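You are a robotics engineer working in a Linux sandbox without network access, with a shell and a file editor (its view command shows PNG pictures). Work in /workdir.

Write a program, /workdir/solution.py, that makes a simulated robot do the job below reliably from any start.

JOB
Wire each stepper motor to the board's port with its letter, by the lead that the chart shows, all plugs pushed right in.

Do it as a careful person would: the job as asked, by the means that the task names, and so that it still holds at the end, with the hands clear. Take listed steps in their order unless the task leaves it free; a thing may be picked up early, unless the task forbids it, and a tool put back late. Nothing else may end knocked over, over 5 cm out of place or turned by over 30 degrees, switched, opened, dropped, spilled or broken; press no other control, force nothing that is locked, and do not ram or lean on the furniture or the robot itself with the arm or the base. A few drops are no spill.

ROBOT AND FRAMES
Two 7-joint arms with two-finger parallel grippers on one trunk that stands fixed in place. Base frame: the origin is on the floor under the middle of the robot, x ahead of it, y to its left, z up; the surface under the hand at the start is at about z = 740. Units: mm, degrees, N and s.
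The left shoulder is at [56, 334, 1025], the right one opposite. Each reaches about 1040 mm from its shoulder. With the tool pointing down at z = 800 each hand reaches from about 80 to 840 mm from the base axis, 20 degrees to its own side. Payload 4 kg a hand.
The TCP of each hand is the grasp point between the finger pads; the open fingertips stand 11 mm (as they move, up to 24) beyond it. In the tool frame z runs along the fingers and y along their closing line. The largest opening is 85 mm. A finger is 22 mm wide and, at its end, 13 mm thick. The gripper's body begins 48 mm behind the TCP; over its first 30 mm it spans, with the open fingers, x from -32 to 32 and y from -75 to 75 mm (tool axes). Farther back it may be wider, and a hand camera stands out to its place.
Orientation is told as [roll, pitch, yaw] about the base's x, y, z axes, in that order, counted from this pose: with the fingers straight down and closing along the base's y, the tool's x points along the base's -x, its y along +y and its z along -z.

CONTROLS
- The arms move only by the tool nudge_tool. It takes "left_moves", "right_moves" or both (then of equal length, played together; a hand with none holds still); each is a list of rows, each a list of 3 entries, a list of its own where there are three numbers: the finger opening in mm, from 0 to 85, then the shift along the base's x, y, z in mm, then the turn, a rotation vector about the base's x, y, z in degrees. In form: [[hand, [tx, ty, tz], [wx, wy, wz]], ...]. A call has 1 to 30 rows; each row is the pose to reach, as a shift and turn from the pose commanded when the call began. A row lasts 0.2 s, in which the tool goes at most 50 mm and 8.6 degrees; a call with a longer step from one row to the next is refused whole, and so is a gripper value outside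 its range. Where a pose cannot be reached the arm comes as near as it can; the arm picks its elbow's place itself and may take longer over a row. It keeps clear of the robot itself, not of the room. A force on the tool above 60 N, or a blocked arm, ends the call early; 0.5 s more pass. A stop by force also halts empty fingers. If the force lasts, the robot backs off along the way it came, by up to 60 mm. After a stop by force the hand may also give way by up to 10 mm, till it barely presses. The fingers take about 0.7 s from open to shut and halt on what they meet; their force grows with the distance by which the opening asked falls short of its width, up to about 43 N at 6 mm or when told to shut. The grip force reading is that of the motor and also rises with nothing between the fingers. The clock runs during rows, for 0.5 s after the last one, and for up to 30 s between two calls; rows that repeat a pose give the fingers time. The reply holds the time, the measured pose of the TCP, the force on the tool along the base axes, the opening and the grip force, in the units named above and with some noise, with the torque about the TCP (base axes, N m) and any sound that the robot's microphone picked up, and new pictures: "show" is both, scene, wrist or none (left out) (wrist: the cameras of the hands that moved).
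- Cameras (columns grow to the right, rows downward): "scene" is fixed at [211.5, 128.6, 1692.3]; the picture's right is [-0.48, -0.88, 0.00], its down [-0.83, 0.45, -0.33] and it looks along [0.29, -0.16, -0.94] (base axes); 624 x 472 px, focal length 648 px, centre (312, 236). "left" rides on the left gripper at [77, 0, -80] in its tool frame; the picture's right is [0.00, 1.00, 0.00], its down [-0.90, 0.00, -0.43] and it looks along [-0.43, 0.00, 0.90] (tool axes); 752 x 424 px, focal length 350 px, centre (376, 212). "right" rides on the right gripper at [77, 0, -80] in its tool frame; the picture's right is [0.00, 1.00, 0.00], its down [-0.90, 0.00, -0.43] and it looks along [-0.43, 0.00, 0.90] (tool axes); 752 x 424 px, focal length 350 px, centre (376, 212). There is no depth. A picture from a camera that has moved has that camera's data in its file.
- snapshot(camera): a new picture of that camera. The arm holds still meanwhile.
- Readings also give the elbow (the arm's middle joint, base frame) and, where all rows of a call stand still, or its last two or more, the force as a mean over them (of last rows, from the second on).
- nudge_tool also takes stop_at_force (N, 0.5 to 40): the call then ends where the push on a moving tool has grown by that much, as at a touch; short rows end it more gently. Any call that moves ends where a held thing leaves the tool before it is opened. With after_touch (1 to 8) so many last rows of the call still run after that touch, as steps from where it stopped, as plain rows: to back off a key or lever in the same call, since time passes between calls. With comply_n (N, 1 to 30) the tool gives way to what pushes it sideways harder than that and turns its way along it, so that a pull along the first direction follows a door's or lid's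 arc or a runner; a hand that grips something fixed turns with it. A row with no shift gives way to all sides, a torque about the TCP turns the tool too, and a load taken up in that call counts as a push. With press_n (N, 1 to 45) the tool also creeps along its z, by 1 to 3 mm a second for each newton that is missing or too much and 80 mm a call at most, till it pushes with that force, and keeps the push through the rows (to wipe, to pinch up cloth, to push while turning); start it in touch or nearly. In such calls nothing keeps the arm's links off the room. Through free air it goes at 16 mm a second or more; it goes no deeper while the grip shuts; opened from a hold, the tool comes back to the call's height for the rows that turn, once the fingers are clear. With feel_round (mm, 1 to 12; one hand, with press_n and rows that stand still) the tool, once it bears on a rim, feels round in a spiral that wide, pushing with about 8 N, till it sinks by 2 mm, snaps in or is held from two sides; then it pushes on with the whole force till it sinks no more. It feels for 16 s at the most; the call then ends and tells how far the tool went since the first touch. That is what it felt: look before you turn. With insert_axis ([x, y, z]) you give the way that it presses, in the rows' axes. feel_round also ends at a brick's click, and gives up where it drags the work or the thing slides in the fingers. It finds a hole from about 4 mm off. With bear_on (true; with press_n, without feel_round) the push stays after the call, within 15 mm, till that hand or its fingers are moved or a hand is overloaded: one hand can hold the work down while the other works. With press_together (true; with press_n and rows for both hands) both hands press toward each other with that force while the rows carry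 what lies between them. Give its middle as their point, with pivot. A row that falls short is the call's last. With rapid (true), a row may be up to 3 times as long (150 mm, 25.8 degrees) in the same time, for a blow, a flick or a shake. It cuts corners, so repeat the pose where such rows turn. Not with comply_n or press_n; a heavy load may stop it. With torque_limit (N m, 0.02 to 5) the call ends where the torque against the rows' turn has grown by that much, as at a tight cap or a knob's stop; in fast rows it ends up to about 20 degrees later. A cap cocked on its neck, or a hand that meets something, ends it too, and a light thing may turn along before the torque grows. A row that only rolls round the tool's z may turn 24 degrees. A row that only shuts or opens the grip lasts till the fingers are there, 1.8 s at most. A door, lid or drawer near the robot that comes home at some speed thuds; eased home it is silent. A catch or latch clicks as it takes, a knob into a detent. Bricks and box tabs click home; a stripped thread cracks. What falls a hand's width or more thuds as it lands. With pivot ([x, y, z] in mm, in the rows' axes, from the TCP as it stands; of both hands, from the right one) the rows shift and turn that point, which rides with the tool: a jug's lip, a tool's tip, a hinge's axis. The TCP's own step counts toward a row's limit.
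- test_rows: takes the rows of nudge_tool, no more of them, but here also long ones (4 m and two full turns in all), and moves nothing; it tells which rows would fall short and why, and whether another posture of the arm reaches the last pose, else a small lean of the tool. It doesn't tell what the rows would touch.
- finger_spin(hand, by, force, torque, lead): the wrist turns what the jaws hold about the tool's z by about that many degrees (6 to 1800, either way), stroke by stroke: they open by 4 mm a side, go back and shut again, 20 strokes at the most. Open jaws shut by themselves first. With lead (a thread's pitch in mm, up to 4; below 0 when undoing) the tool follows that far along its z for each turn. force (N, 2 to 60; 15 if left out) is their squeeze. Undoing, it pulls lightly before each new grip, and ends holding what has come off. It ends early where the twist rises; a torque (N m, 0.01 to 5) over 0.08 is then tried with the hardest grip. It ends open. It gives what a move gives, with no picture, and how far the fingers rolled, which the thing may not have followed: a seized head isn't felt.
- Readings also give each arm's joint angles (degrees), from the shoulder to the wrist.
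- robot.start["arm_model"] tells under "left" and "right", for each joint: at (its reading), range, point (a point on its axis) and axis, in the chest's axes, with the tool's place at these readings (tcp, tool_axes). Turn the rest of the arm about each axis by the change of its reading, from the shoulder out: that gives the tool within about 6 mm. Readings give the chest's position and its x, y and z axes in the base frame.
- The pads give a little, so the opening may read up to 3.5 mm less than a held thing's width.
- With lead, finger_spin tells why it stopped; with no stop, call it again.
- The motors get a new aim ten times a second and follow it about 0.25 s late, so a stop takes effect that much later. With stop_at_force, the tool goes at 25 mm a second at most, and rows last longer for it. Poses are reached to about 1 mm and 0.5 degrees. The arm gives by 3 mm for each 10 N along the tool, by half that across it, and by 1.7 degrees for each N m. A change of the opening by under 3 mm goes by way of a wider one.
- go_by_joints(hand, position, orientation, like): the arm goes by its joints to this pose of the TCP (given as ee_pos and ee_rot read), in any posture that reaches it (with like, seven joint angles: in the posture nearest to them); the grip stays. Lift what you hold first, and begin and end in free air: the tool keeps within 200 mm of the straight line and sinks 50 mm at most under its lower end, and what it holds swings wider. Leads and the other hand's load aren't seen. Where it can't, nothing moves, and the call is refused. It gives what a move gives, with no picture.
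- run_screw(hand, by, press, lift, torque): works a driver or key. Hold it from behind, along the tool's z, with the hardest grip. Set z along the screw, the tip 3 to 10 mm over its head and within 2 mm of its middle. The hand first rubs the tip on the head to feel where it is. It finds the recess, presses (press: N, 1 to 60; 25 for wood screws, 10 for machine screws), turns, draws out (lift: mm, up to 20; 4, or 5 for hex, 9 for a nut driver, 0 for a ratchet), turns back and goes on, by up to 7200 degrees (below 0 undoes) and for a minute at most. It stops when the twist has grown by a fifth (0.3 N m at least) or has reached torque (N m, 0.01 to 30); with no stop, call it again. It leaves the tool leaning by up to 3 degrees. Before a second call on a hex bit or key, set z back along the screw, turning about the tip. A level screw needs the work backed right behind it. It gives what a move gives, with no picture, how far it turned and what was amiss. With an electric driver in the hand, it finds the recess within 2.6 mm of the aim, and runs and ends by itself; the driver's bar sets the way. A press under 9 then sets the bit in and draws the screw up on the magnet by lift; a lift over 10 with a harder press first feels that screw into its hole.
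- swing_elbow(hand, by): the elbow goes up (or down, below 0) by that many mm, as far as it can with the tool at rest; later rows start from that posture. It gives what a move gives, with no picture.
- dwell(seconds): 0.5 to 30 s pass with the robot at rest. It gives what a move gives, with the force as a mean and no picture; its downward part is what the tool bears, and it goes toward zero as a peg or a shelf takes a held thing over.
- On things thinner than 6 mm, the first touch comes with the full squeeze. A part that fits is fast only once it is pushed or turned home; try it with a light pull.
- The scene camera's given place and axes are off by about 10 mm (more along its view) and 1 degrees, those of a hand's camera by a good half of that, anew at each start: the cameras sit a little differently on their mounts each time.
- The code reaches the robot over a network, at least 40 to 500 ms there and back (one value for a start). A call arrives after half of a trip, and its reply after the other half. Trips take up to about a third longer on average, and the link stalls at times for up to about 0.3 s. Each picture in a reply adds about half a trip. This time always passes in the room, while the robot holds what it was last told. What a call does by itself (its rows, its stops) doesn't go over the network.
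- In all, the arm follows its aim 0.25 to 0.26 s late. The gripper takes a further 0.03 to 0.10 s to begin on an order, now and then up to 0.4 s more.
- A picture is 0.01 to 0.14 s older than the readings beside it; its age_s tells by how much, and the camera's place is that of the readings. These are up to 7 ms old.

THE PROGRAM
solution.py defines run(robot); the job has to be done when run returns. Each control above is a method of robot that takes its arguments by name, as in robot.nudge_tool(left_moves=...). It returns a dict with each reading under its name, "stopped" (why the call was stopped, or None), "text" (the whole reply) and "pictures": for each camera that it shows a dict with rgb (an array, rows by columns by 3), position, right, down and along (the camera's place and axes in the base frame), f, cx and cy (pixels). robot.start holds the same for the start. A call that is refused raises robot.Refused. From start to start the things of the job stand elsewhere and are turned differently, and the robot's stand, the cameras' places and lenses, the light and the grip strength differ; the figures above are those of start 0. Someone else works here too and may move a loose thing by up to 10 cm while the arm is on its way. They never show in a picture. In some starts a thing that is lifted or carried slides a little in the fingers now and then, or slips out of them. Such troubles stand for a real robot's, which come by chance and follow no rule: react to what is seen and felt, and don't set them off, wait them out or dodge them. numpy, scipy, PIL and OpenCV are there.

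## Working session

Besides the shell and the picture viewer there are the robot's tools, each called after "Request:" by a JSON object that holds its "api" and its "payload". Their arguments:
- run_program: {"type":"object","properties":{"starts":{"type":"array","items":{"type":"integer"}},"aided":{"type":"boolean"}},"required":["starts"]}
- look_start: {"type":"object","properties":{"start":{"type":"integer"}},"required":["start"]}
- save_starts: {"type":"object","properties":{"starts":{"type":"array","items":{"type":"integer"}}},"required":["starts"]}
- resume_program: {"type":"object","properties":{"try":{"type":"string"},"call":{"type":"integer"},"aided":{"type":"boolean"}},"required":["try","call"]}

Start 0 reads:
time: 0.0
left_ee_pos: [455.5, 296.6, 1117.4]
left_ee_rot: [0.0, -0.1, 0.0]
left_ft_force: [0.3, 0.1, -0.5]
left_ft_torque: [0.05, -0.01, -0.06]
left_opening: 85.3
left_grasp_force: 0.0
left_joint angles: [-41.9, 25.4, -73.9, 79.1, 24.4, 93.0, 151.0]
left_elbow: [184.2, 455.8, 1407.6]
right_ee_pos: [449.4, -97.6, 1093.6]
right_ee_rot: [0.0, 0.0, 0.0]
right_ft_force: [-0.5, -0.2, 0.1]
right_ft_torque: [0.03, 0.02, 0.02]
right_opening: 85.1
right_grasp_force: 0.1
right_joint angles: [16.2, 21.0, -22.4, 73.4, 7.9, 87.1, 142.4]
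right_elbow: [205.3, -294.7, 1417.4]
chest position: [-0.0, 0.1, 1024.7]
chest axes: [[1.0, 0.0, 0.0], [0.0, 1.0, 0.0], [0.0, 0.0, 1.0]]
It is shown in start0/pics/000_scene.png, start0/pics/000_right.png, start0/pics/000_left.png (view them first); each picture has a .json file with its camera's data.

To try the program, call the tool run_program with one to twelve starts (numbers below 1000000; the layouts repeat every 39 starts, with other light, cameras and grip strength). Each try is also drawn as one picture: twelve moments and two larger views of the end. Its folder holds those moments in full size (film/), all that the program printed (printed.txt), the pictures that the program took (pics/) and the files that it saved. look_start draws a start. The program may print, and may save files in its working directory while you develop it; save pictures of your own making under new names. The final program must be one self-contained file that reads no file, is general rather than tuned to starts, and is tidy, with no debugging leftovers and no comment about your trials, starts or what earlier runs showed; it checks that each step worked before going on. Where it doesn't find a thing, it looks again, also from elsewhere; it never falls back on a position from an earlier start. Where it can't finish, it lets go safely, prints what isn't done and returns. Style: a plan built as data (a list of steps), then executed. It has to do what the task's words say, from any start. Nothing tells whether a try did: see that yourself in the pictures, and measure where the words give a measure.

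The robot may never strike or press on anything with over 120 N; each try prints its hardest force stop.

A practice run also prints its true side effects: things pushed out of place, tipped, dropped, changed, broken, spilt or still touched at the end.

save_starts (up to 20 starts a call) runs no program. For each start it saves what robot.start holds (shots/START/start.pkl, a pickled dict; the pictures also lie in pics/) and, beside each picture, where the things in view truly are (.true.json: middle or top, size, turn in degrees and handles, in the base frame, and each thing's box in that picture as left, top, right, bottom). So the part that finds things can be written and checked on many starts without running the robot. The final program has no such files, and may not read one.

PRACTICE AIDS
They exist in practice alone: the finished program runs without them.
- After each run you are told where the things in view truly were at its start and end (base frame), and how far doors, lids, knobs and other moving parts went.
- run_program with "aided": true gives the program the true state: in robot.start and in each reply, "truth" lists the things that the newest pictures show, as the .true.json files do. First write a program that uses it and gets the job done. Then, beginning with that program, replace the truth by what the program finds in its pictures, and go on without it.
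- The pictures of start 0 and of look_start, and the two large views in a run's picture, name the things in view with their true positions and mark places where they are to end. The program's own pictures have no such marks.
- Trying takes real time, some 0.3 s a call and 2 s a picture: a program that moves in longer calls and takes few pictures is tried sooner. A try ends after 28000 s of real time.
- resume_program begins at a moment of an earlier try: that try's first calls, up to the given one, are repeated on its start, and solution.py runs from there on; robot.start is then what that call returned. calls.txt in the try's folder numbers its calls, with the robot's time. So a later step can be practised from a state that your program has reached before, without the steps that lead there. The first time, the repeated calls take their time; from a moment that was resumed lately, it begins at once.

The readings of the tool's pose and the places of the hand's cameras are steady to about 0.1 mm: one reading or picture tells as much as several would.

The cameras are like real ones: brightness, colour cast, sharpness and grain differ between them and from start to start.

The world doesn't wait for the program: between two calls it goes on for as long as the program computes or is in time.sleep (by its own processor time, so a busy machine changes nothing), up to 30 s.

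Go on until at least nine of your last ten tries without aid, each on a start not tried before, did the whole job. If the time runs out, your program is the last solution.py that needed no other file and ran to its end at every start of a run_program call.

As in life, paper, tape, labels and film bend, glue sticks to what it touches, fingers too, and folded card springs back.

```bash
cd /workdir; ls -laR . | head -50; cat start0/pics/*.json; nproc; free -g; python3 -c "import cv2, scipy, numpy; print(cv2.__version__, scipy.__version__, numpy.__version__)"
```

```text
.:
total 16
drwxr-xr-x  4 agent agent 4096 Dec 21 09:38 .
drwxr-xr-x 22 root  root  4096 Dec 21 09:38 ..
drwxr-xr-x  2 agent agent 4096 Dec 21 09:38 pics
drwxr-xr-x  3 agent agent 4096 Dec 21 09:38 start0

./pics:
total 8
drwxr-xr-x 2 agent agent 4096 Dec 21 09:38 .
drwxr-xr-x 4 agent agent 4096 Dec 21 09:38 ..

./start0:
total 12
drwxr-xr-x 3 agent agent 4096 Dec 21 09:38 .
drwxr-xr-x 4 agent agent 4096 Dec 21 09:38 ..
drwxr-xr-x 2 agent agent 4096 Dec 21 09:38 pics

./start0/pics:
total 1260
drwxr-xr-x 2 agent agent   4096 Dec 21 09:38 .
drwxr-xr-x 3 agent agent   4096 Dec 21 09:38 ..
-rw-r--r-- 1 agent agent    193 Jan  1  1970 000_left.json
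-rw-r--r-- 1 agent agent 421375 Jan  1  1970 000_left.png
-rw-r--r-- 1 agent agent    192 Jan  1  1970 000_right.json
-rw-r--r-- 1 agent agent 438971 Jan  1  1970 000_right.png
-rw-r--r-- 1 agent agent    197 Jan  1  1970 000_scene.json
-rw-r--r-- 1 agent agent 403962 Jan  1  1970 000_scene.png
{"position": [377.4, 296.8, 1198.0], "right": [-0.0025, 1.0, 0.0004], "down": [0.9016, 0.0022, 0.4324], "along": [0.4324, 0.0014, -0.9016], "f": 349.9, "cx": 376.0, "cy": 212.0, "age_s": 0.027}{"position": [372.6, -97.5, 1174.6], "right": [-0.0015, 1.0, 0.0007], "down": [0.9021, 0.001, 0.4313], "along": [0.4313, 0.0013, -0.9021], "f": 349.9, "cx": 376.0, "cy": 212.0, "age_s": 0.021}{"position": [211.5, 128.6, 1692.3], "right": [-0.4782, -0.8783, 0.0], "down": [-0.8281, 0.4509, -0.3332], "along": [0.2926, -0.1593, -0.9429], "f": 648.4, "cx": 312.0, "cy": 236.0, "age_s": 0.044}2
               total        used        free      shared  buff/cache   available
Mem:               3           0           3           0           0           3
Swap:              0           0           0
4.12.0 1.16.1 2.3.5
```

View /workdir/start0/pics/000_scene.png

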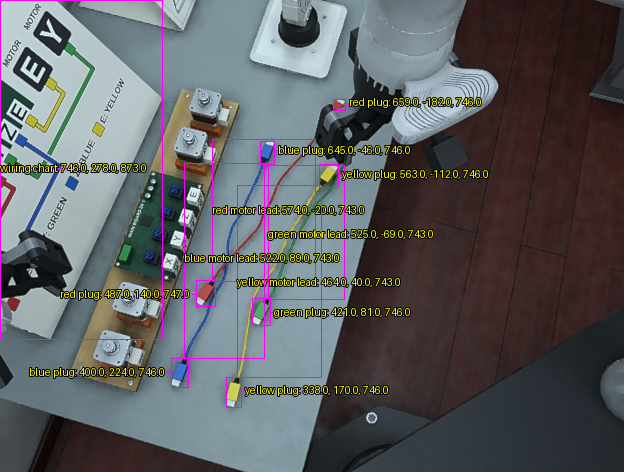

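View /workdir/start0/pics/000_right.png

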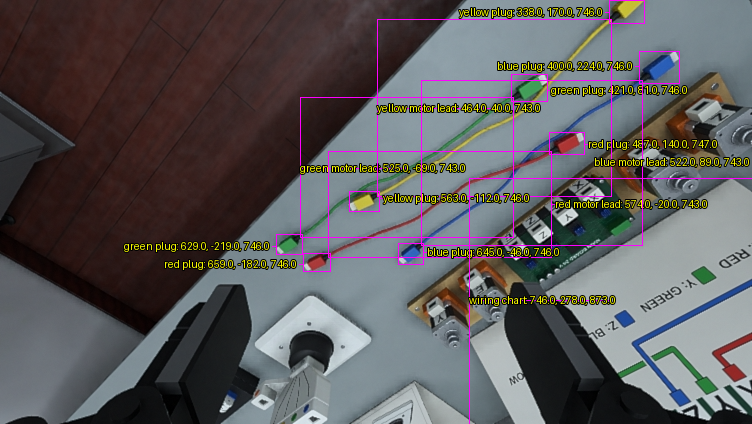

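View /workdir/start0/pics/000_left.png

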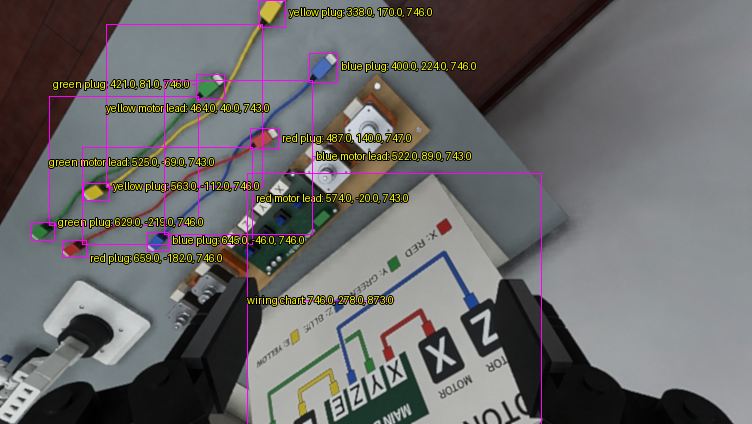

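Request:
{"api": "save_starts", "payload": {"starts": [0,1,2,3,4,5,6,7,8,9,10,11,12,13,14,15,16,17,18,19]}}

```text
shots/0: start.pkl, pics/000_scene.true.json, pics/000_right.true.json, pics/000_left.true.json
shots/1: start.pkl, pics/000_scene.true.json, pics/000_right.true.json, pics/000_left.true.json
shots/2: start.pkl, pics/000_scene.true.json, pics/000_right.true.json, pics/000_left.true.json
shots/3: start.pkl, pics/000_scene.true.json, pics/000_right.true.json, pics/000_left.true.json
shots/4: start.pkl, pics/000_scene.true.json, pics/000_right.true.json, pics/000_left.true.json
shots/5: start.pkl, pics/000_scene.true.json, pics/000_right.true.json, pics/000_left.true.json
shots/6: start.pkl, pics/000_scene.true.json, pics/000_right.true.json, pics/000_left.true.json
shots/7: start.pkl, pics/000_scene.true.json, pics/000_right.true.json, pics/000_left.true.json
shots/8: start.pkl, pics/000_scene.true.json, pics/000_right.true.json, pics/000_left.true.json
shots/9: start.pkl, pics/000_scene.true.json, pics/000_right.true.json, pics/000_left.true.json
shots/10: start.pkl, pics/000_scene.true.json, pics/000_right.true.json, pics/000_left.true.json
shots/11: start.pkl, pics/000_scene.true.json, pics/000_right.true.json, pics/000_left.true.json
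shots/12: start.pkl, pics/000_scene.true.json, pics/000_right.true.json, pics/000_left.true.json
shots/13: start.pkl, pics/000_scene.true.json, pics/000_right.true.json, pics/000_left.true.json
shots/14: start.pkl, pics/000_scene.true.json, pics/000_right.true.json, pics/000_left.true.json
shots/15: start.pkl, pics/000_scene.true.json, pics/000_right.true.json, pics/000_left.true.json
shots/16: start.pkl, pics/000_scene.true.json, pics/000_right.true.json, pics/000_left.true.json
shots/17: start.pkl, pics/000_scene.true.json, pics/000_right.true.json, pics/000_left.true.json
shots/18: start.pkl, pics/000_scene.true.json, pics/000_right.true.json, pics/000_left.true.json
shots/19: start.pkl, pics/000_scene.true.json, pics/000_right.true.json, pics/000_left.true.json
```

Request:
{"api": "look_start", "payload": {"start": 1}}

```text
time: 0.0
left_ee_pos: [526.4, 134.0, 1029.4]
left_ee_rot: [0.0, 0.0, 0.0]
left_ft_force: [-0.1, -0.5, -0.2]
left_ft_torque: [-0.02, 0.02, 0.0]
left_opening: 85.3
left_grasp_force: 0.0
left_joint angles: [4.4, 31.5, -32.4, 71.8, 16.5, 81.2, 144.6]
left_elbow: [278.1, 320.4, 1387.9]
right_ee_pos: [402.2, -223.4, 1110.0]
right_ee_rot: [0.0, -0.1, 0.0]
right_ft_force: [0.0, 0.2, 0.7]
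right_ft_torque: [-0.03, 0.01, 0.02]
right_opening: 84.8
right_grasp_force: 0.1
right_joint angles: [133.1, -28.3, 83.2, 89.8, 28.2, 93.3, 130.9]
right_elbow: [200.8, -462.1, 1397.2]
chest position: [-0.1, -0.1, 1024.8]
chest axes: [[1.0, 0.0, 0.0], [0.0, 1.0, 0.0], [0.0, 0.0, 1.0]]
pictures: runs/002_start1/pics/000_scene.png, runs/002_start1/pics/000_right.png, runs/002_start1/pics/000_left.png
```

Request:
{"api": "save_starts", "payload": {"starts": [20,21,22,23,24,25,26,27,28,29,30,31,32,33,34,35,36,37,38,39]}}

```text
shots/20: start.pkl, pics/000_scene.true.json, pics/000_right.true.json, pics/000_left.true.json
shots/21: start.pkl, pics/000_scene.true.json, pics/000_right.true.json, pics/000_left.true.json
shots/22: start.pkl, pics/000_scene.true.json, pics/000_right.true.json, pics/000_left.true.json
shots/23: start.pkl, pics/000_scene.true.json, pics/000_right.true.json, pics/000_left.true.json
shots/24: start.pkl, pics/000_scene.true.json, pics/000_right.true.json, pics/000_left.true.json
shots/25: start.pkl, pics/000_scene.true.json, pics/000_right.true.json, pics/000_left.true.json
shots/26: start.pkl, pics/000_scene.true.json, pics/000_right.true.json, pics/000_left.true.json
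shots/27: start.pkl, pics/000_scene.true.json, pics/000_right.true.json, pics/000_left.true.json
shots/28: start.pkl, pics/000_scene.true.json, pics/000_right.true.json, pics/000_left.true.json
shots/29: start.pkl, pics/000_scene.true.json, pics/000_right.true.json, pics/000_left.true.json
shots/30: start.pkl, pics/000_scene.true.json, pics/000_right.true.json, pics/000_left.true.json
shots/31: start.pkl, pics/000_scene.true.json, pics/000_right.true.json, pics/000_left.true.json
shots/32: start.pkl, pics/000_scene.true.json, pics/000_right.true.json, pics/000_left.true.json
shots/33: start.pkl, pics/000_scene.true.json, pics/000_right.true.json, pics/000_left.true.json
shots/34: start.pkl, pics/000_scene.true.json, pics/000_right.true.json, pics/000_left.true.json
shots/35: start.pkl, pics/000_scene.true.json, pics/000_right.true.json, pics/000_left.true.json
shots/36: start.pkl, pics/000_scene.true.json, pics/000_right.true.json, pics/000_left.true.json
shots/37: start.pkl, pics/000_scene.true.json, pics/000_right.true.json, pics/000_left.true.json
shots/38: start.pkl, pics/000_scene.true.json, pics/000_right.true.json, pics/000_left.true.json
shots/39: start.pkl, pics/000_scene.true.json, pics/000_right.true.json, pics/000_left.true.json
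```

```bash
cd /workdir; ls -R shots/0; cat shots/0/pics/000_scene.true.json; echo; python3 -c "
import pickle
s=pickle.load(open('shots/0/start.pkl','rb'))
for k,v in s.items():
    if k=='pictures':
        for c,p in v.items(): print(c,{a:(b.shape if a=='rgb' else b) for a,b in p.items()})
    else: print(k,':',v)
"
```

```text
shots/0:
pics
start.pkl

shots/0/pics:
000_left.json
000_left.png
000_left.true.json
000_right.json
000_right.png
000_right.true.json
000_scene.json
000_scene.png
000_scene.true.json
{"time_s": 0.0, "things": [{"name": "green motor lead", "centre": [525.0, -69.0, 743.0], "corners": [[618.0, -204.0, 746.0], [618.0, -204.0, 746.0], [432.0, 66.0, 746.0], [432.0, 66.0, 746.0]], "top_z": 746.0, "box": [268, 165, 344, 299]}, {"name": "green plug", "centre": [421.0, 81.0, 746.0], "size": [15.0, 13.0, 41.0], "yaw": 35.0, "tilt": 90, "foot_top_z": [740.0, 753.0], "box": [252, 298, 270, 325]}, {"name": "green plug", "centre": [629.0, -219.0, 746.0], "size": [15.0, 13.0, 41.0], "yaw": -145.0, "tilt": 90, "foot_top_z": [740.0, 753.0]}, {"name": "red motor lead", "centre": [574.0, -20.0, 743.0], "corners": [[651.0, -165.0, 746.0], [651.0, -165.0, 746.0], [496.0, 124.0, 748.0], [496.0, 124.0, 748.0]], "top_z": 748.0, "box": [212, 139, 315, 281]}, {"name": "red plug", "centre": [487.0, 140.0, 747.0], "size": [15.0, 13.0, 41.0], "yaw": 30.0, "tilt": 87, "foot_top_z": [740.0, 755.0], "box": [196, 280, 215, 306]}, {"name": "red plug", "centre": [659.0, -182.0, 746.0], "size": [15.0, 13.0, 41.0], "yaw": -152.0, "tilt": 90, "foot_top_z": [740.0, 753.0], "box": [333, 99, 345, 110]}, {"name": "yellow motor lead", "centre": [464.0, 40.0, 743.0], "corners": [[555.0, -95.0, 746.0], [555.0, -95.0, 746.0], [352.0, 158.0, 746.0], [352.0, 158.0, 746.0]], "top_z": 746.0,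 "box": [237, 185, 321, 377]}, {"name": "yellow plug", "centre": [338.0, 170.0, 746.0], "size": [15.0, 13.0, 41.0], "yaw": 48.0, "tilt": 90, "foot_top_z": [740.0, 753.0], "box": [226, 377, 241, 407]}, {"name": "yellow plug", "centre": [563.0, -112.0, 746.0], "size": [15.0, 13.0, 41.0], "yaw": -154.0, "tilt": 90, "foot_top_z": [740.0, 753.0], "box": [319, 164, 338, 187]}, {"name": "blue motor lead", "centre": [522.0, 89.0, 743.0], "corners": [[633.0, -32.0, 746.0], [633.0, -32.0, 746.0], [412.0, 211.0, 746.0], [412.0, 211.0, 746.0]], "top_z": 746.0, "box": [184, 163, 264, 358]}, {"name": "blue plug", "centre": [400.0, 224.0, 746.0], "size": [15.0, 13.0, 41.0], "yaw": 42.0, "tilt": 90, "foot_top_z": [740.0, 753.0], "box": [171, 358, 188, 387]}, {"name": "blue plug", "centre": [645.0, -46.0, 746.0], "size": [15.0, 13.0, 41.0], "yaw": -138.0, "tilt": 90, "foot_top_z": [740.0, 753.0], "box": [260, 141, 274, 164]}, {"name": "wiring chart", "centre": [746.0, 278.0, 873.0], "size": [420.0, 193.0, 265.0], "yaw": -48.0, "tilt": 0, "foot_top_z": [740.0, 1005.0], "box": [0, 0, 162, 339]}]}
stopped : None
text : time: 0.0
left_ee_pos: [455.5, 296.6, 1117.4]
left_ee_rot: [0.0, -0.1, 0.0]
left_ft_force: [0.3, 0.1, -0.5]
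left_ft_torque: [0.05, -0.01, -0.06]
left_opening: 85.3
left_grasp_force: 0.0
left_joint angles: [-41.9, 25.4, -73.9, 79.1, 24.4, 93.0, 151.0]
left_elbow: [184.2, 455.8, 1407.6]
right_ee_pos: [449.4, -97.6, 1093.6]
right_ee_rot: [0.0, 0.0, 0.0]
right_ft_force: [-0.5, -0.2, 0.1]
right_ft_torque: [0.03, 0.02, 0.02]
right_opening: 85.1
right_grasp_force: 0.1
right_joint angles: [16.2, 21.0, -22.4, 73.4, 7.9, 87.1, 142.4]
right_elbow: [205.3, -294.7, 1417.4]
chest position: [-0.0, 0.1, 1024.7]
chest axes: [[1.0, 0.0, 0.0], [0.0, 1.0, 0.0], [0.0, 0.0, 1.0]]
time : 0.0
left_ee_pos : [455.5, 296.6, 1117.4]
left_ee_rot : [0.0, -0.1, 0.0]
left_ft_force : [0.3, 0.1, -0.5]
left_ft_torque : [0.05, -0.01, -0.06]
left_opening : 85.3
left_grasp_force : 0.0
left_joint angles : [-41.9, 25.4, -73.9, 79.1, 24.4, 93.0, 151.0]
left_elbow : [184.2, 455.8, 1407.6]
right_ee_pos : [449.4, -97.6, 1093.6]
right_ee_rot : [0.0, 0.0, 0.0]
right_ft_force : [-0.5, -0.2, 0.1]
right_ft_torque : [0.03, 0.02, 0.02]
right_opening : 85.1
right_grasp_force : 0.1
right_joint angles : [16.2, 21.0, -22.4, 73.4, 7.9, 87.1, 142.4]
right_elbow : [205.3, -294.7, 1417.4]
chest position : [-0.0, 0.1, 1024.7]
chest axes : [[1.0, 0.0, 0.0], [0.0, 1.0, 0.0], [0.0, 0.0, 1.0]]
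scene {'position': array([ 211.5,  128.6, 1692.3]), 'right': array([-0.4782, -0.8783,  0.    ]), 'down': array([-0.8281,  0.4509, -0.3332]), 'along': array([ 0.2926, -0.1593, -0.9429]), 'f': 648.4, 'cx': 312.0, 'cy': 236.0, 'age_s': 0.044, 'rgb': (472, 624, 3)}
right {'position': array([ 372.6,  -97.5, 1174.6]), 'right': array([-1.5e-03,  1.0e+00,  7.0e-04]), 'down': array([0.9021, 0.001 , 0.4313]), 'along': array([ 0.4313,  0.0013, -0.9021]), 'f': 349.9, 'cx': 376.0, 'cy': 212.0, 'age_s': 0.021, 'rgb': (424, 752, 3)}
left {'position': array([ 377.4,  296.8, 1198. ]), 'right': array([-2.5e-03,  1.0e+00,  4.0e-04]), 'down': array([0.9016, 0.0022, 0.4324]), 'along': array([ 0.4324,  0.0014, -0.9016]), 'f': 349.9, 'cx': 376.0, 'cy': 212.0, 'age_s': 0.027, 'rgb': (424, 752, 3)}
arm_model : {'left': {'at': [-41.92, 25.41, -73.91, 79.11, 24.39, 92.99, 150.98], 'range': [[-175.0, 175.0], [-126.0, 126.0], [-175.0, 175.0], [2.0, 145.0], [-175.0, 175.0], [-117.0, 117.0], [-175.0, 175.0]], 'point': [[60.0, 330.0, -128.4], [56.4, 334.0, 0.0], [119.3, 399.0, 190.0], [183.5, 454.3, 382.7], [362.7, 348.5, 396.5], [455.2, 297.1, 402.2], [455.3, 296.9, 234.8]], 'axis': [[0.0, 0.0, -1.0], [-0.6681, 0.7441, 0.0], [0.3193, 0.2867, 0.9033], [0.4606, 0.7861, -0.4123], [0.8736, -0.4836, 0.0538], [0.4843, 0.8749, 0.0001], [0.0015, -0.0007, -1.0]], 'slides': [False, False, False, False, False, False, False], 'tcp': [455.5, 296.8, 92.7], 'tool_axes': [[-1.0, -0.0008, -0.0015], [-0.0008, 1.0, -0.0007], [0.0015, -0.0007, -1.0]]}, 'right': {'at': [16.16, 21.03, -22.37, 73.39, 7.87, 87.07, 142.42], 'range': [[-175.0, 175.0], [-126.0, 126.0], [-175.0, 175.0], [2.0, 145.0], [-175.0, 175.0], [-117.0, 117.0], [-175.0, 175.0]], 'point': [[60.0, -330.0, -128.4], [61.5, -335.2, 0.0], [135.8, -320.3, 196.4],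 [204.5, -294.2, 393.6], [365.7, -162.2, 383.8], [449.4, -97.6, 378.4], [449.3, -97.5, 210.9]], 'axis': [[0.0, 0.0, 1.0], [-0.2783, 0.9605, 0.0], [-0.3447, -0.0999, -0.9334], [-0.5986, 0.7894, 0.1366], [-0.7915, -0.609, 0.0512], [-0.6098, 0.7925, -0.0002], [-0.0001, 0.0002, 1.0]], 'slides': [False, False, False, False, False, False, False], 'tcp': [449.3, -97.5, 68.9], 'tool_axes': [[-1.0, 0.0, -0.0001], [0.0, 1.0, -0.0002], [0.0001, -0.0002, -1.0]]}}
```

```bash
cd /workdir; mkdir -p v; cat > mont.py <<'E'
import sys, cv2, numpy as np
def mont(files, out, cols=3, scale=1.0, labels=None):
    ims=[cv2.imread(f) if isinstance(f,str) else f for f in files]
    ims=[cv2.resize(i,None,fx=scale,fy=scale,interpolation=cv2.INTER_AREA if scale<1 else cv2.INTER_CUBIC) if scale!=1 else i.copy() for i in ims]
    h=max(i.shape[0] for i in ims); w=max(i.shape[1] for i in ims)
    rows=(len(ims)+cols-1)//cols
    M=np.zeros((rows*h,cols*w,3),np.uint8)
    for k,i in enumerate(ims):
        if labels: cv2.putText(i,str(labels[k]),(4,16),0,0.55,(255,0,255),2)
        M[(k//cols)*h:(k//cols)*h+i.shape[0],(k%cols)*w:(k%cols)*w+i.shape[1]]=i
    cv2.imwrite(out,M)
E
python3 -c "
from mont import *
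for a in range(0,36,9):
    r=range(a,a+9)
    mont([f'shots/{i}/pics/000_scene.png' for i in r],f'v/sc{a}.png',3,1.0,list(r))
"
```

```text
(no output)
```

View /workdir/v/sc0.png

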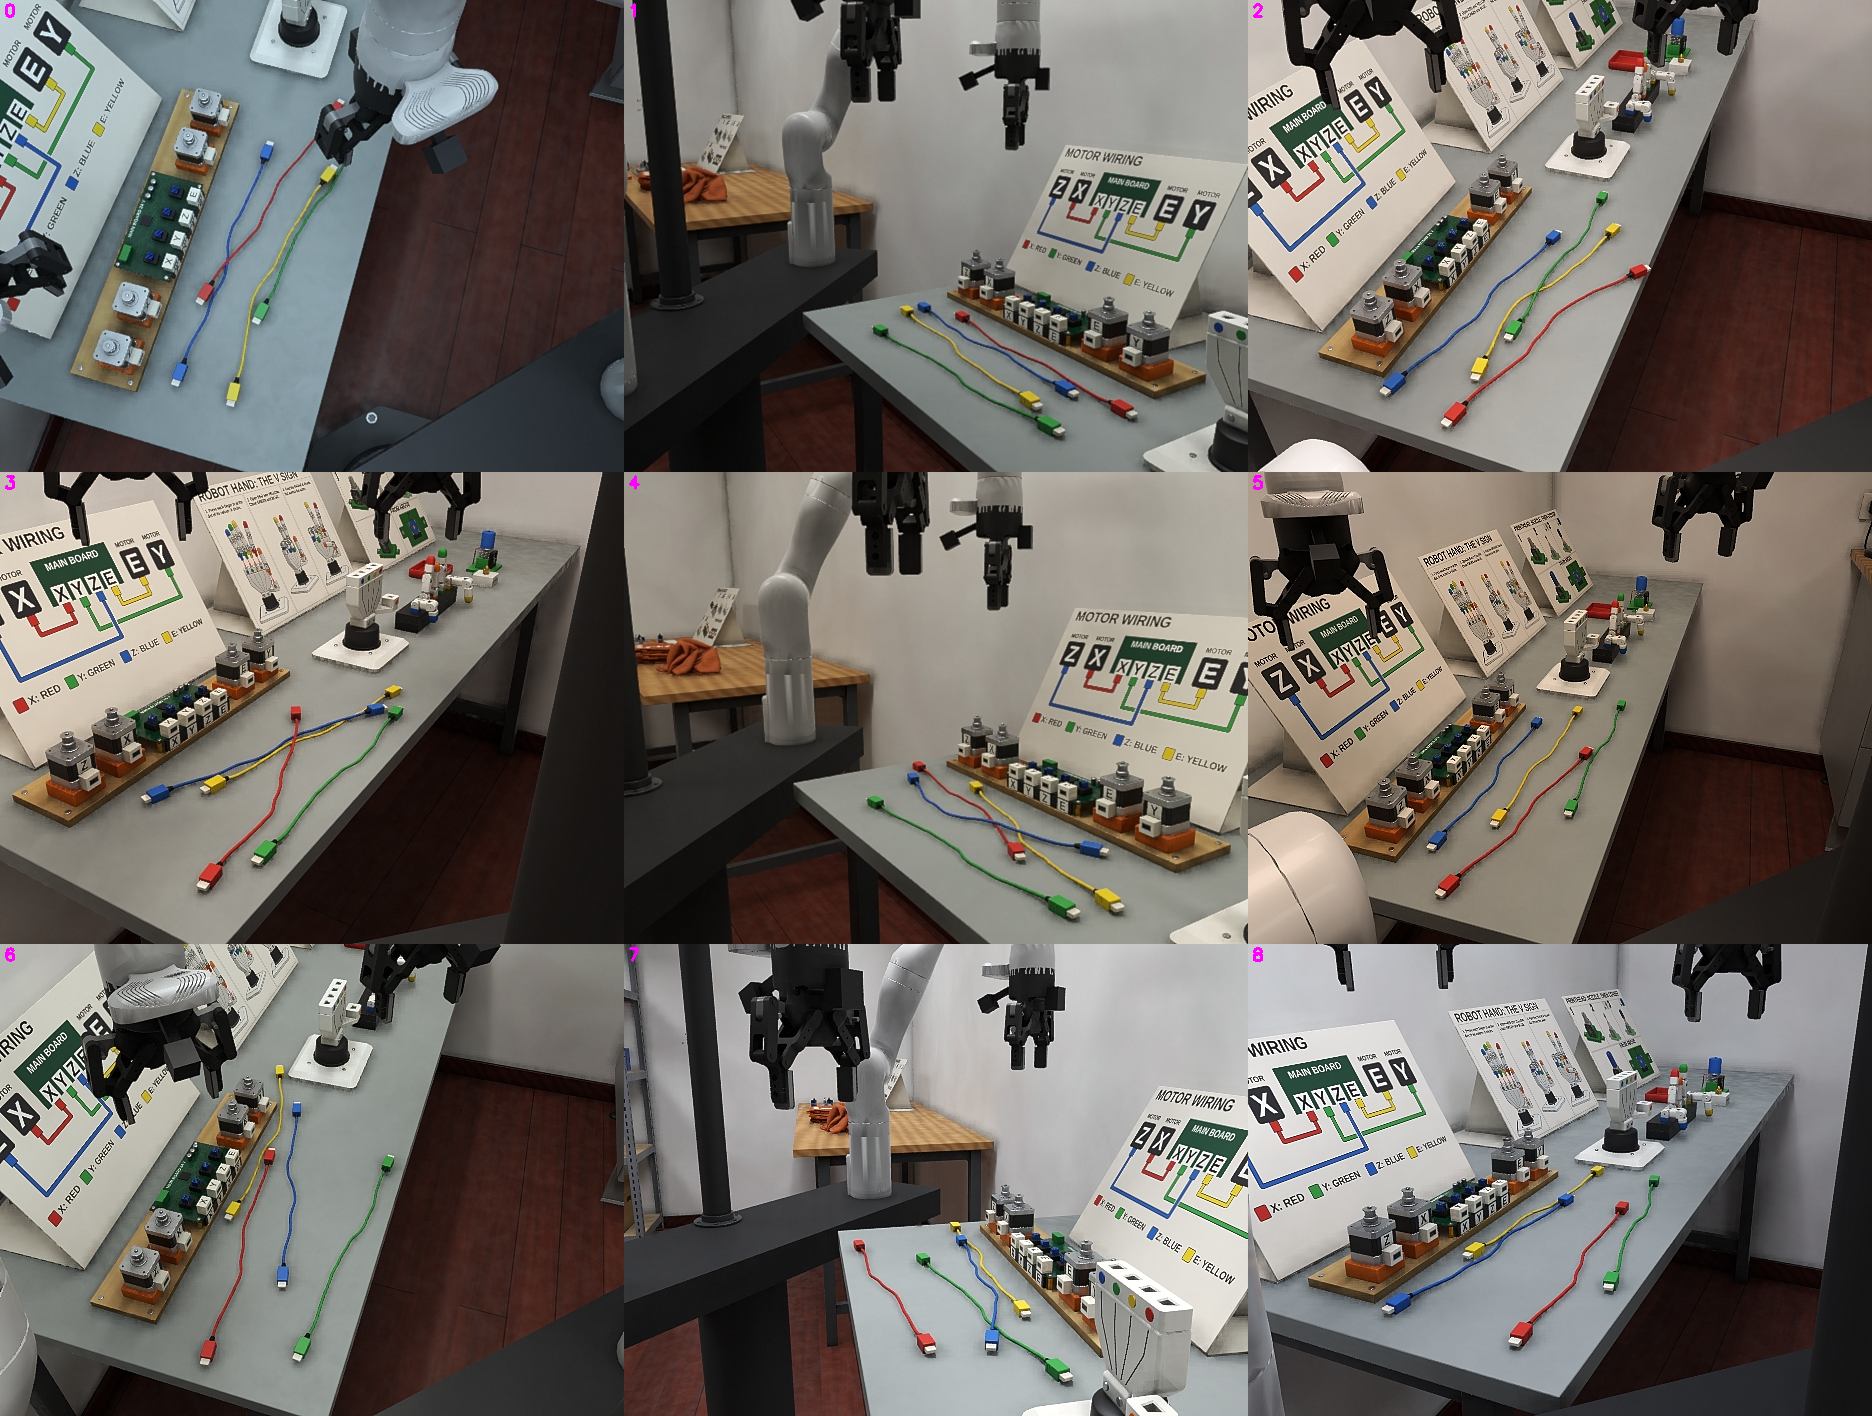

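View /workdir/v/sc9.png

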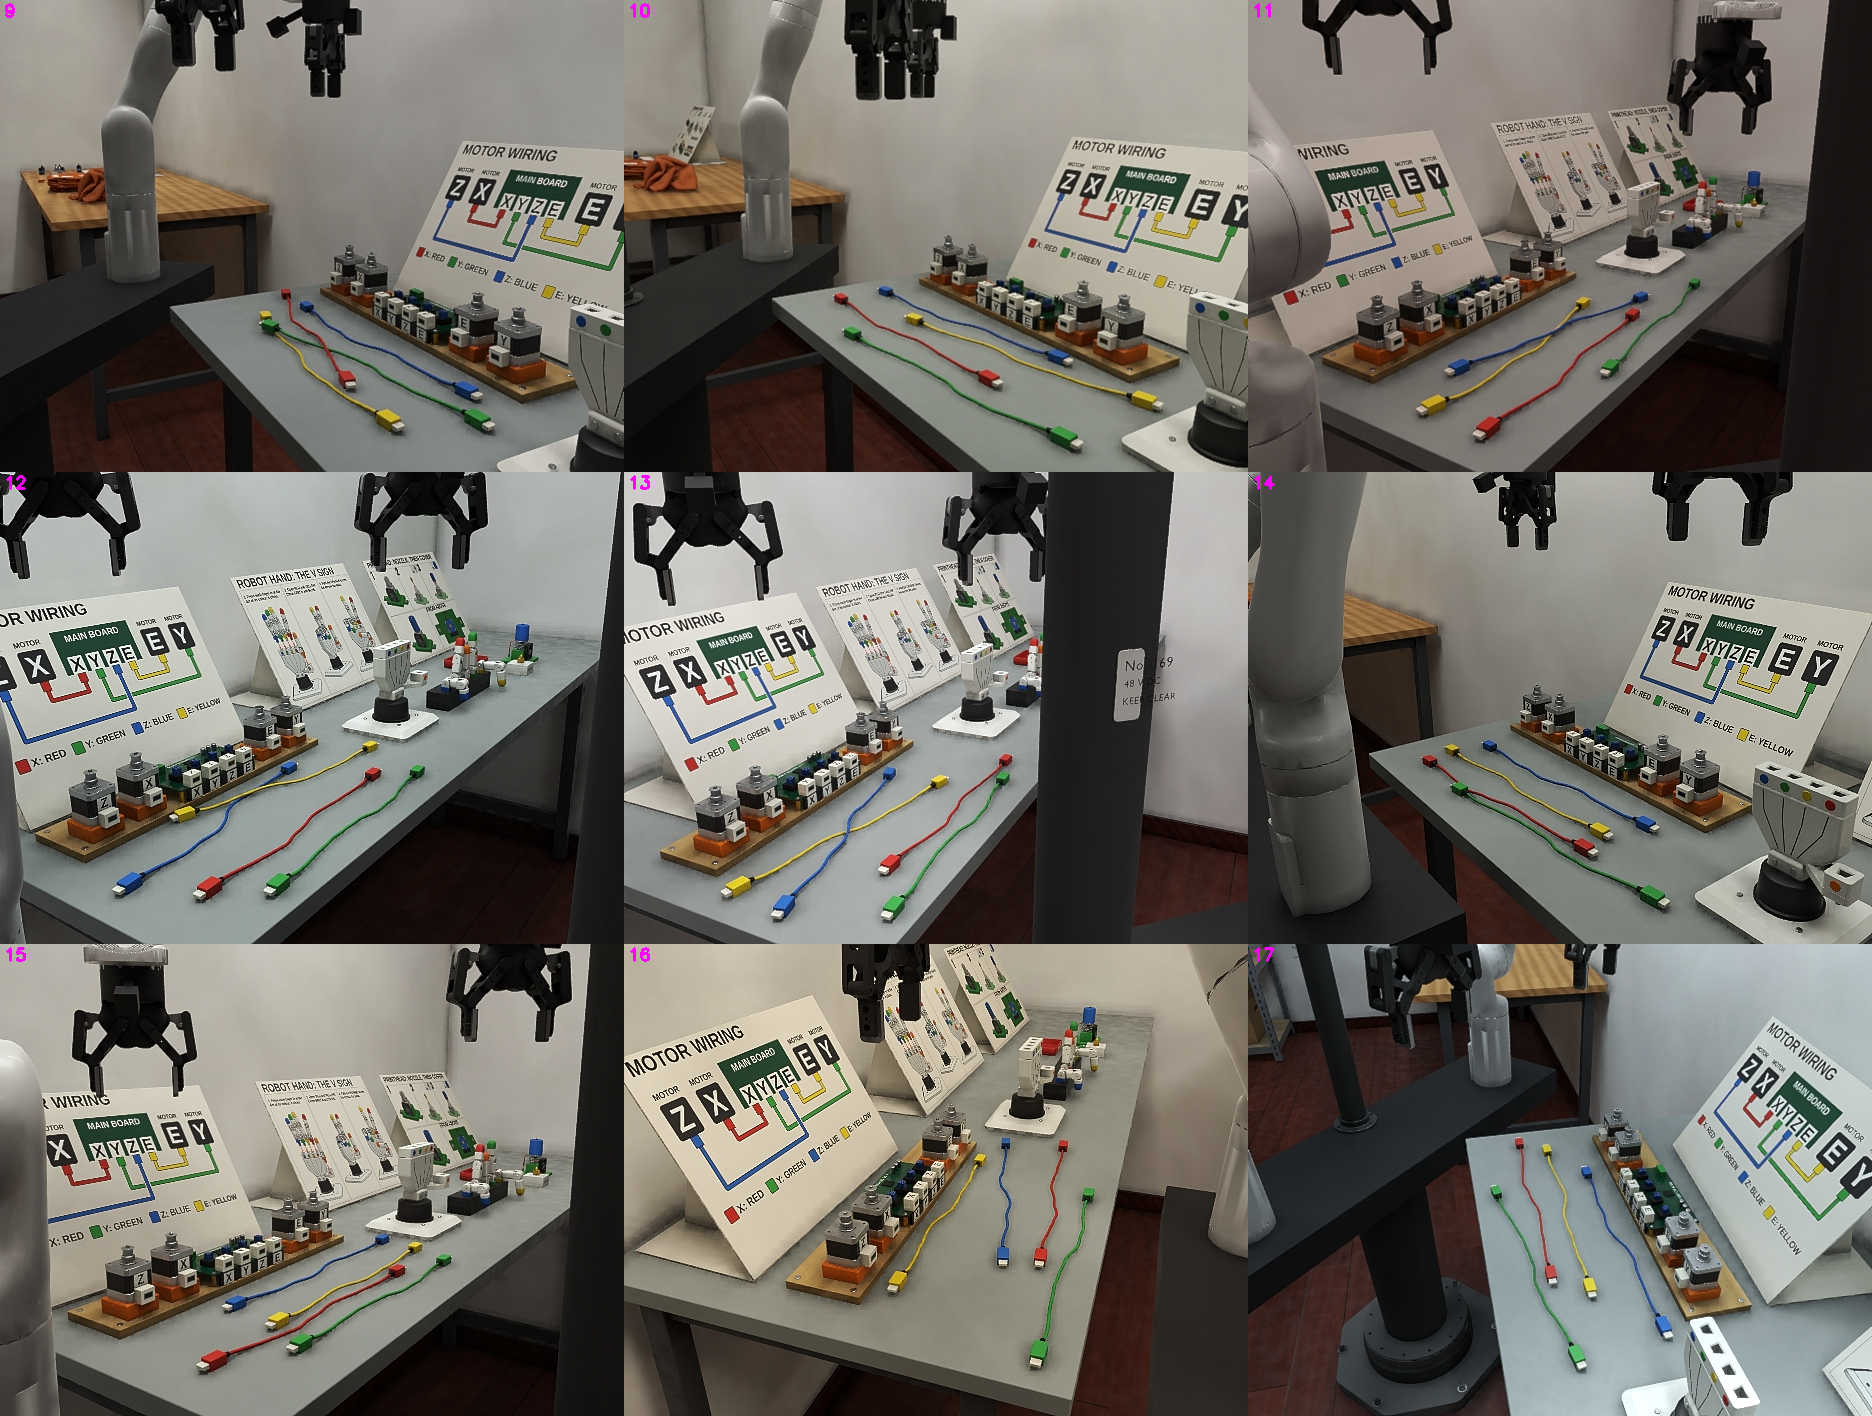

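```bash
cd /workdir; python3 -c "
import json,pickle,numpy as np
for i in range(40):
    T={}
    for c in ['scene','left','right']:
        for t in json.load(open(f'shots/{i}/pics/000_{c}.true.json'))['things']:
            T[(t['name'],tuple(t['centre']))]=t
    s=pickle.load(open(f'shots/{i}/start.pkl','rb'))
    ch=[t for (n,_),t in T.items() if n=='wiring chart']
    print(i,[(c['centre'],c['yaw'],c['size']) for c in ch],sorted(set(n for n,_ in T if 'plug' not in n and 'lead' not in n and 'chart' not in n)),s['pictures']['scene']['position'],s['pictures']['scene']['f'],s['pictures']['left']['f'],s['pictures']['right']['f'],s['left_ee_pos'],s['right_ee_pos'],s['chest position'])
"
```

```text
0 [([746.0, 278.0, 873.0], -48.0, [420.0, 193.0, 265.0])] [] [ 211.5  128.6 1692.3] 648.4 349.9 349.9 [455.5, 296.6, 1117.4] [449.4, -97.6, 1093.6] [-0.0, 0.1, 1024.7]
1 [([698.0, 190.0, 873.0], -48.0, [420.0, 193.0, 265.0])] [] [ 654.  -958.3 1106.5] 648.4 349.9 349.9 [526.4, 134.0, 1029.4] [402.2, -223.4, 1110.0] [-0.1, -0.1, 1024.8]
2 [] [] [-142.8  270.2 1333.4] 630.7 349.9 349.9 [416.6, 194.8, 1125.6] [433.4, -153.4, 1104.0] [-0.2, 0.1, 1025.0]
3 [([753.0, 259.0, 873.0], -46.0, [420.0, 193.0, 265.0])] ['printed robot hand'] [-244.6  184.  1224.7] 648.4 349.9 349.9 [422.5, 181.0, 1072.2] [518.7, -161.8, 1032.1] [-0.0, 0.1, 1024.8]
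4 [([724.0, 216.0, 873.0], -44.0, [420.0, 193.0, 265.0])] [] [ 643.5 -828.5 1067.5] 639.6 349.9 349.9 [490.5, 234.3, 1023.6] [471.6, -269.6, 1080.7] [0.1, -0.1, 1024.7]
5 [([752.0, 189.0, 873.0], -43.0, [420.0, 193.0, 265.0])] [] [-170.7  283.1 1241.7] 551.2 349.9 349.9 [487.0, 241.5, 1033.5] [400.4, -226.3, 1109.8] [-0.0, -0.1, 1025.0]
6 [([755.0, 209.0, 873.0], -43.0, [420.0, 193.0, 265.0])] [] [ -89.1  232.3 1475.7] 636.5 349.9 349.9 [440.4, 132.9, 1068.9] [428.9, -166.2, 1107.8] [0.3, -0.1, 1025.0]
7 [([773.0, 166.0, 873.0], -49.0, [420.0, 193.0, 265.0])] ['printed robot hand'] [ 917.2 -720.8 1068.2] 606.2 349.9 349.9 [487.0, 241.1, 1045.7] [477.4, -259.7, 1026.0] [0.0, -0.0, 1024.7]
8 [([706.0, 238.0, 873.0], -46.0, [420.0, 193.0, 265.0])] ['printed robot hand'] [-266.5  244.  1114.5] 648.4 349.9 349.9 [429.9, 162.8, 1085.9] [478.7, -257.0, 1035.4] [-0.1, -0.2, 1024.8]
9 [([781.0, 296.0, 873.0], -44.0, [420.0, 193.0, 265.0])] [] [ 760.1 -708.8 1066.4] 626.4 349.9 349.9 [466.8, 278.5, 1093.6] [448.9, -98.6, 1117.9] [-0.2, 0.0, 1024.9]
10 [([774.0, 188.0, 873.0], -46.0, [420.0, 193.0, 265.0])] [] [ 644.  -858.1 1083.9] 624.4 349.9 349.9 [413.6, 201.0, 1084.7] [475.8, -262.4, 1085.4] [-0.1, 0.0, 1024.7]
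11 [([702.0, 311.0, 873.0], -45.0, [420.0, 193.0, 265.0])] ['printed robot hand'] [-302.5  201.3 1112.9] 612.5 349.9 349.9 [386.1, 250.5, 1121.4] [506.9, -195.9, 1036.9] [-0.1, 0.1, 1024.8]
12 [([746.0, 324.0, 873.0], -46.0, [420.0, 193.0, 265.0])] [] [-272.3  176.1 1129.6] 648.4 349.9 349.9 [450.0, 304.9, 1079.0] [453.9, -74.6, 1074.4] [0.0, 0.0, 1024.8]
13 [([769.0, 161.0, 873.0], -44.0, [420.0, 193.0, 265.0])] [] [-314.5  167.1 1161.6] 631.9 349.9 349.9 [422.7, 181.7, 1078.3] [431.9, -157.8, 1080.0] [0.0, 0.1, 1024.6]
14 [([723.0, -341.0, 873.0], -95.0, [420.0, 193.0, 265.0])] ['little finger link', 'printed little finger', 'printed robot hand'] [ -89.9 -961.6 1161. ] 609.3 349.9 349.9 [542.7, -29.0, 1086.0] [411.5, -556.0, 1127.8] [0.0, 0.1, 1024.8]
15 [([715.0, 307.0, 873.0], -47.0, [420.0, 193.0, 265.0])] [] [-311.9  197.9 1063.2] 648.4 349.9 349.9 [525.2, 267.5, 1020.1] [426.3, -172.9, 1087.0] [0.1, -0.1, 1024.8]
16 [([722.0, -239.0, 873.0], -92.0, [420.0, 193.0, 265.0])] ['printed robot hand'] [ 216.7  484.  1207.2] 616.5 349.9 349.9 [454.5, -71.4, 1066.3] [401.0, -494.9, 1128.0] [-0.1, 0.1, 1024.6]
17 [([765.0, 191.0, 873.0], -49.0, [420.0, 193.0, 265.0])] [] [ 846.7 -634.7 1349. ] 539.7 349.9 349.9 [439.2, 136.4, 1099.7] [416.2, -195.4, 1118.8] [0.2, 0.2, 1024.7]
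18 [([759.0, 212.0, 873.0], -46.0, [420.0, 193.0, 265.0])] ['printed robot hand'] [ 900.1 -713.5 1120.1] 568.4 349.9 349.9 [432.8, 155.5, 1055.0] [509.7, -286.8, 1036.0] [0.1, 0.1, 1024.9]
19 [([792.0, 146.0, 873.0], -45.0, [420.0, 193.0, 265.0])] [] [ 934.3 -761.1 1161. ] 554.6 349.9 349.9 [507.6, 194.6, 1032.2] [456.0, -295.4, 1056.3] [-0.1, 0.1, 1024.7]
20 [([710.0, 239.0, 873.0], -47.0, [420.0, 193.0, 265.0])] [] [-262.5  162.5 1243.3] 648.4 349.9 349.9 [440.9, 130.7, 1096.1] [421.1, -184.8, 1096.8] [0.1, -0.2, 1024.7]
21 [] [] [-237.5  150.1 1221.8] 648.4 349.9 349.9 [412.3, 203.8, 1085.3] [448.6, -101.0, 1033.6] [-0.1, 0.1, 1024.8]
22 [([774.0, 108.0, 873.0], -44.0, [420.0, 193.0, 265.0])] [] [ 537.1 -937.6 1117.4] 648.4 349.9 349.9 [441.0, 130.8, 1103.8] [452.4, -301.4, 1102.8] [-0.0, -0.1, 1024.8]
23 [([721.0, 207.0, 873.0], -46.0, [420.0, 193.0, 265.0])] [] [ 492.6 -849.  1192.4] 645.4 349.9 349.9 [490.3, 234.4, 1056.9] [428.4, -167.0, 1080.5] [0.1, 0.1, 1024.8]
24 [] ['printed robot hand'] [-214.9  252.6 1117.3] 606.8 349.9 349.9 [414.2, 199.5, 1125.1] [502.6, -206.4, 1039.6] [0.0, -0.2, 1024.9]
25 [([710.0, 238.0, 873.0], -45.0, [420.0, 193.0, 265.0])] [] [ 652.8 -700.4 1446.3] 543.3 349.9 349.9 [515.9, 170.4, 1039.0] [423.8, -178.5, 1124.4] [0.2, -0.0, 1024.8]
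26 [] ['printed robot hand'] [ -95.9  331.7 1345.3] 612.4 349.9 349.9 [418.4, 190.9, 1120.4] [493.2, -228.8, 1067.8] [0.0, 0.1, 1024.9]
27 [([763.0, 323.0, 873.0], -47.0, [420.0, 193.0, 265.0])] [] [-243.   193.3 1185.4] 614.0 349.9 349.9 [472.6, 268.6, 1053.7] [435.7, -147.3, 1063.1] [-0.1, -0.1, 1024.7]
28 [([731.0, 377.0, 873.0], -43.0, [420.0, 193.0, 265.0])] ['printed robot hand'] [ 686.1 -703.6 1112.5] 615.1 349.9 349.9 [466.0, 279.8, 1097.8] [525.7, -136.6, 1024.1] [-0.0, -0.0, 1024.9]
29 [([726.0, 366.0, 873.0], -41.0, [420.0, 193.0, 265.0])] [] [-298.5  132.3 1060.8] 648.4 349.9 349.9 [436.7, 323.9, 1074.7] [450.3, -92.9, 1085.5] [-0.0, -0.3, 1024.8]
30 [([763.0, 252.0, 873.0], -49.0, [420.0, 193.0, 265.0])] [] [ 603.5 -777.2 1053. ] 605.9 349.9 349.9 [484.9, 245.5, 1068.6] [444.5, -118.2, 1063.1] [-0.0, 0.1, 1025.0]
31 [([800.0, 279.0, 873.0], -44.0, [420.0, 193.0, 265.0])] [] [ 517.5 -757.7 1088.2] 648.4 349.9 349.9 [485.2, 244.2, 1065.0] [454.3, -72.1, 1102.9] [-0.1, -0.2, 1024.7]
32 [([715.0, 222.0, 873.0], -47.0, [420.0, 193.0, 265.0])] ['printed robot hand'] [-242.   215.2 1236.3] 648.4 349.9 349.9 [440.3, 132.4, 1108.7] [473.5, -266.6, 1051.5] [-0.1, 0.0, 1024.8]
33 [] [] [ 731.2 -819.3 1143. ] 616.5 349.9 349.9 [432.3, 156.7, 1124.7] [409.9, -209.0, 1121.6] [0.1, -0.1, 1024.8]
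34 [([797.0, 289.0, 873.0], -43.0, [420.0, 193.0, 265.0])] [] [-238.4  128.  1127.1] 641.9 349.9 349.9 [455.0, 296.8, 1041.8] [448.5, -101.1, 1056.5] [0.0, 0.1, 1025.0]
35 [([716.0, 158.0, 873.0], -45.0, [420.0, 193.0, 265.0])] [] [-121.9  339.  1233. ] 607.1 349.9 349.9 [444.9, 115.5, 1042.7] [406.9, -214.0, 1089.9] [0.0, 0.0, 1024.8]
36 [([757.0, 198.0, 873.0], -44.0, [420.0, 193.0, 265.0])] ['printed robot hand'] [ 300.6 -340.1 2076.3] 648.4 349.9 349.9 [446.0, 112.6, 1043.0] [497.4, -218.8, 1018.4] [-0.1, 0.0, 1024.8]
37 [([744.0, 133.0, 873.0], -48.0, [420.0, 193.0, 265.0])] ['printed robot hand'] [ 821.8 -896.4 1122.4] 608.2 349.9 349.9 [541.5, 45.8, 1110.0] [497.5, -381.7, 1036.8] [-0.0, -0.1, 1025.0]
38 [([731.0, 225.0, 873.0], -46.0, [420.0, 193.0, 265.0])] [] [ 574.8 -557.3 1558.5] 648.4 349.9 349.9 [431.8, 158.2, 1072.2] [421.4, -183.6, 1108.5] [-0.1, 0.2, 1024.8]
39 [([746.0, 278.0, 873.0], -48.0, [420.0, 193.0, 265.0])] ['printed robot hand'] [-195.5  164.7 1340. ] 602.1 349.9 349.9 [456.5, 294.9, 1085.9] [529.8, -122.0, 1025.5] [-0.0, -0.0, 1024.7]
```

```bash
cd /workdir; python3 -c "
from mont import *
r=range(18,39)
mont([f'shots/{i}/pics/000_scene.png' for i in r],f'v/sc18.png',5,0.62,list(r))
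"
```

```text
(no output)
```

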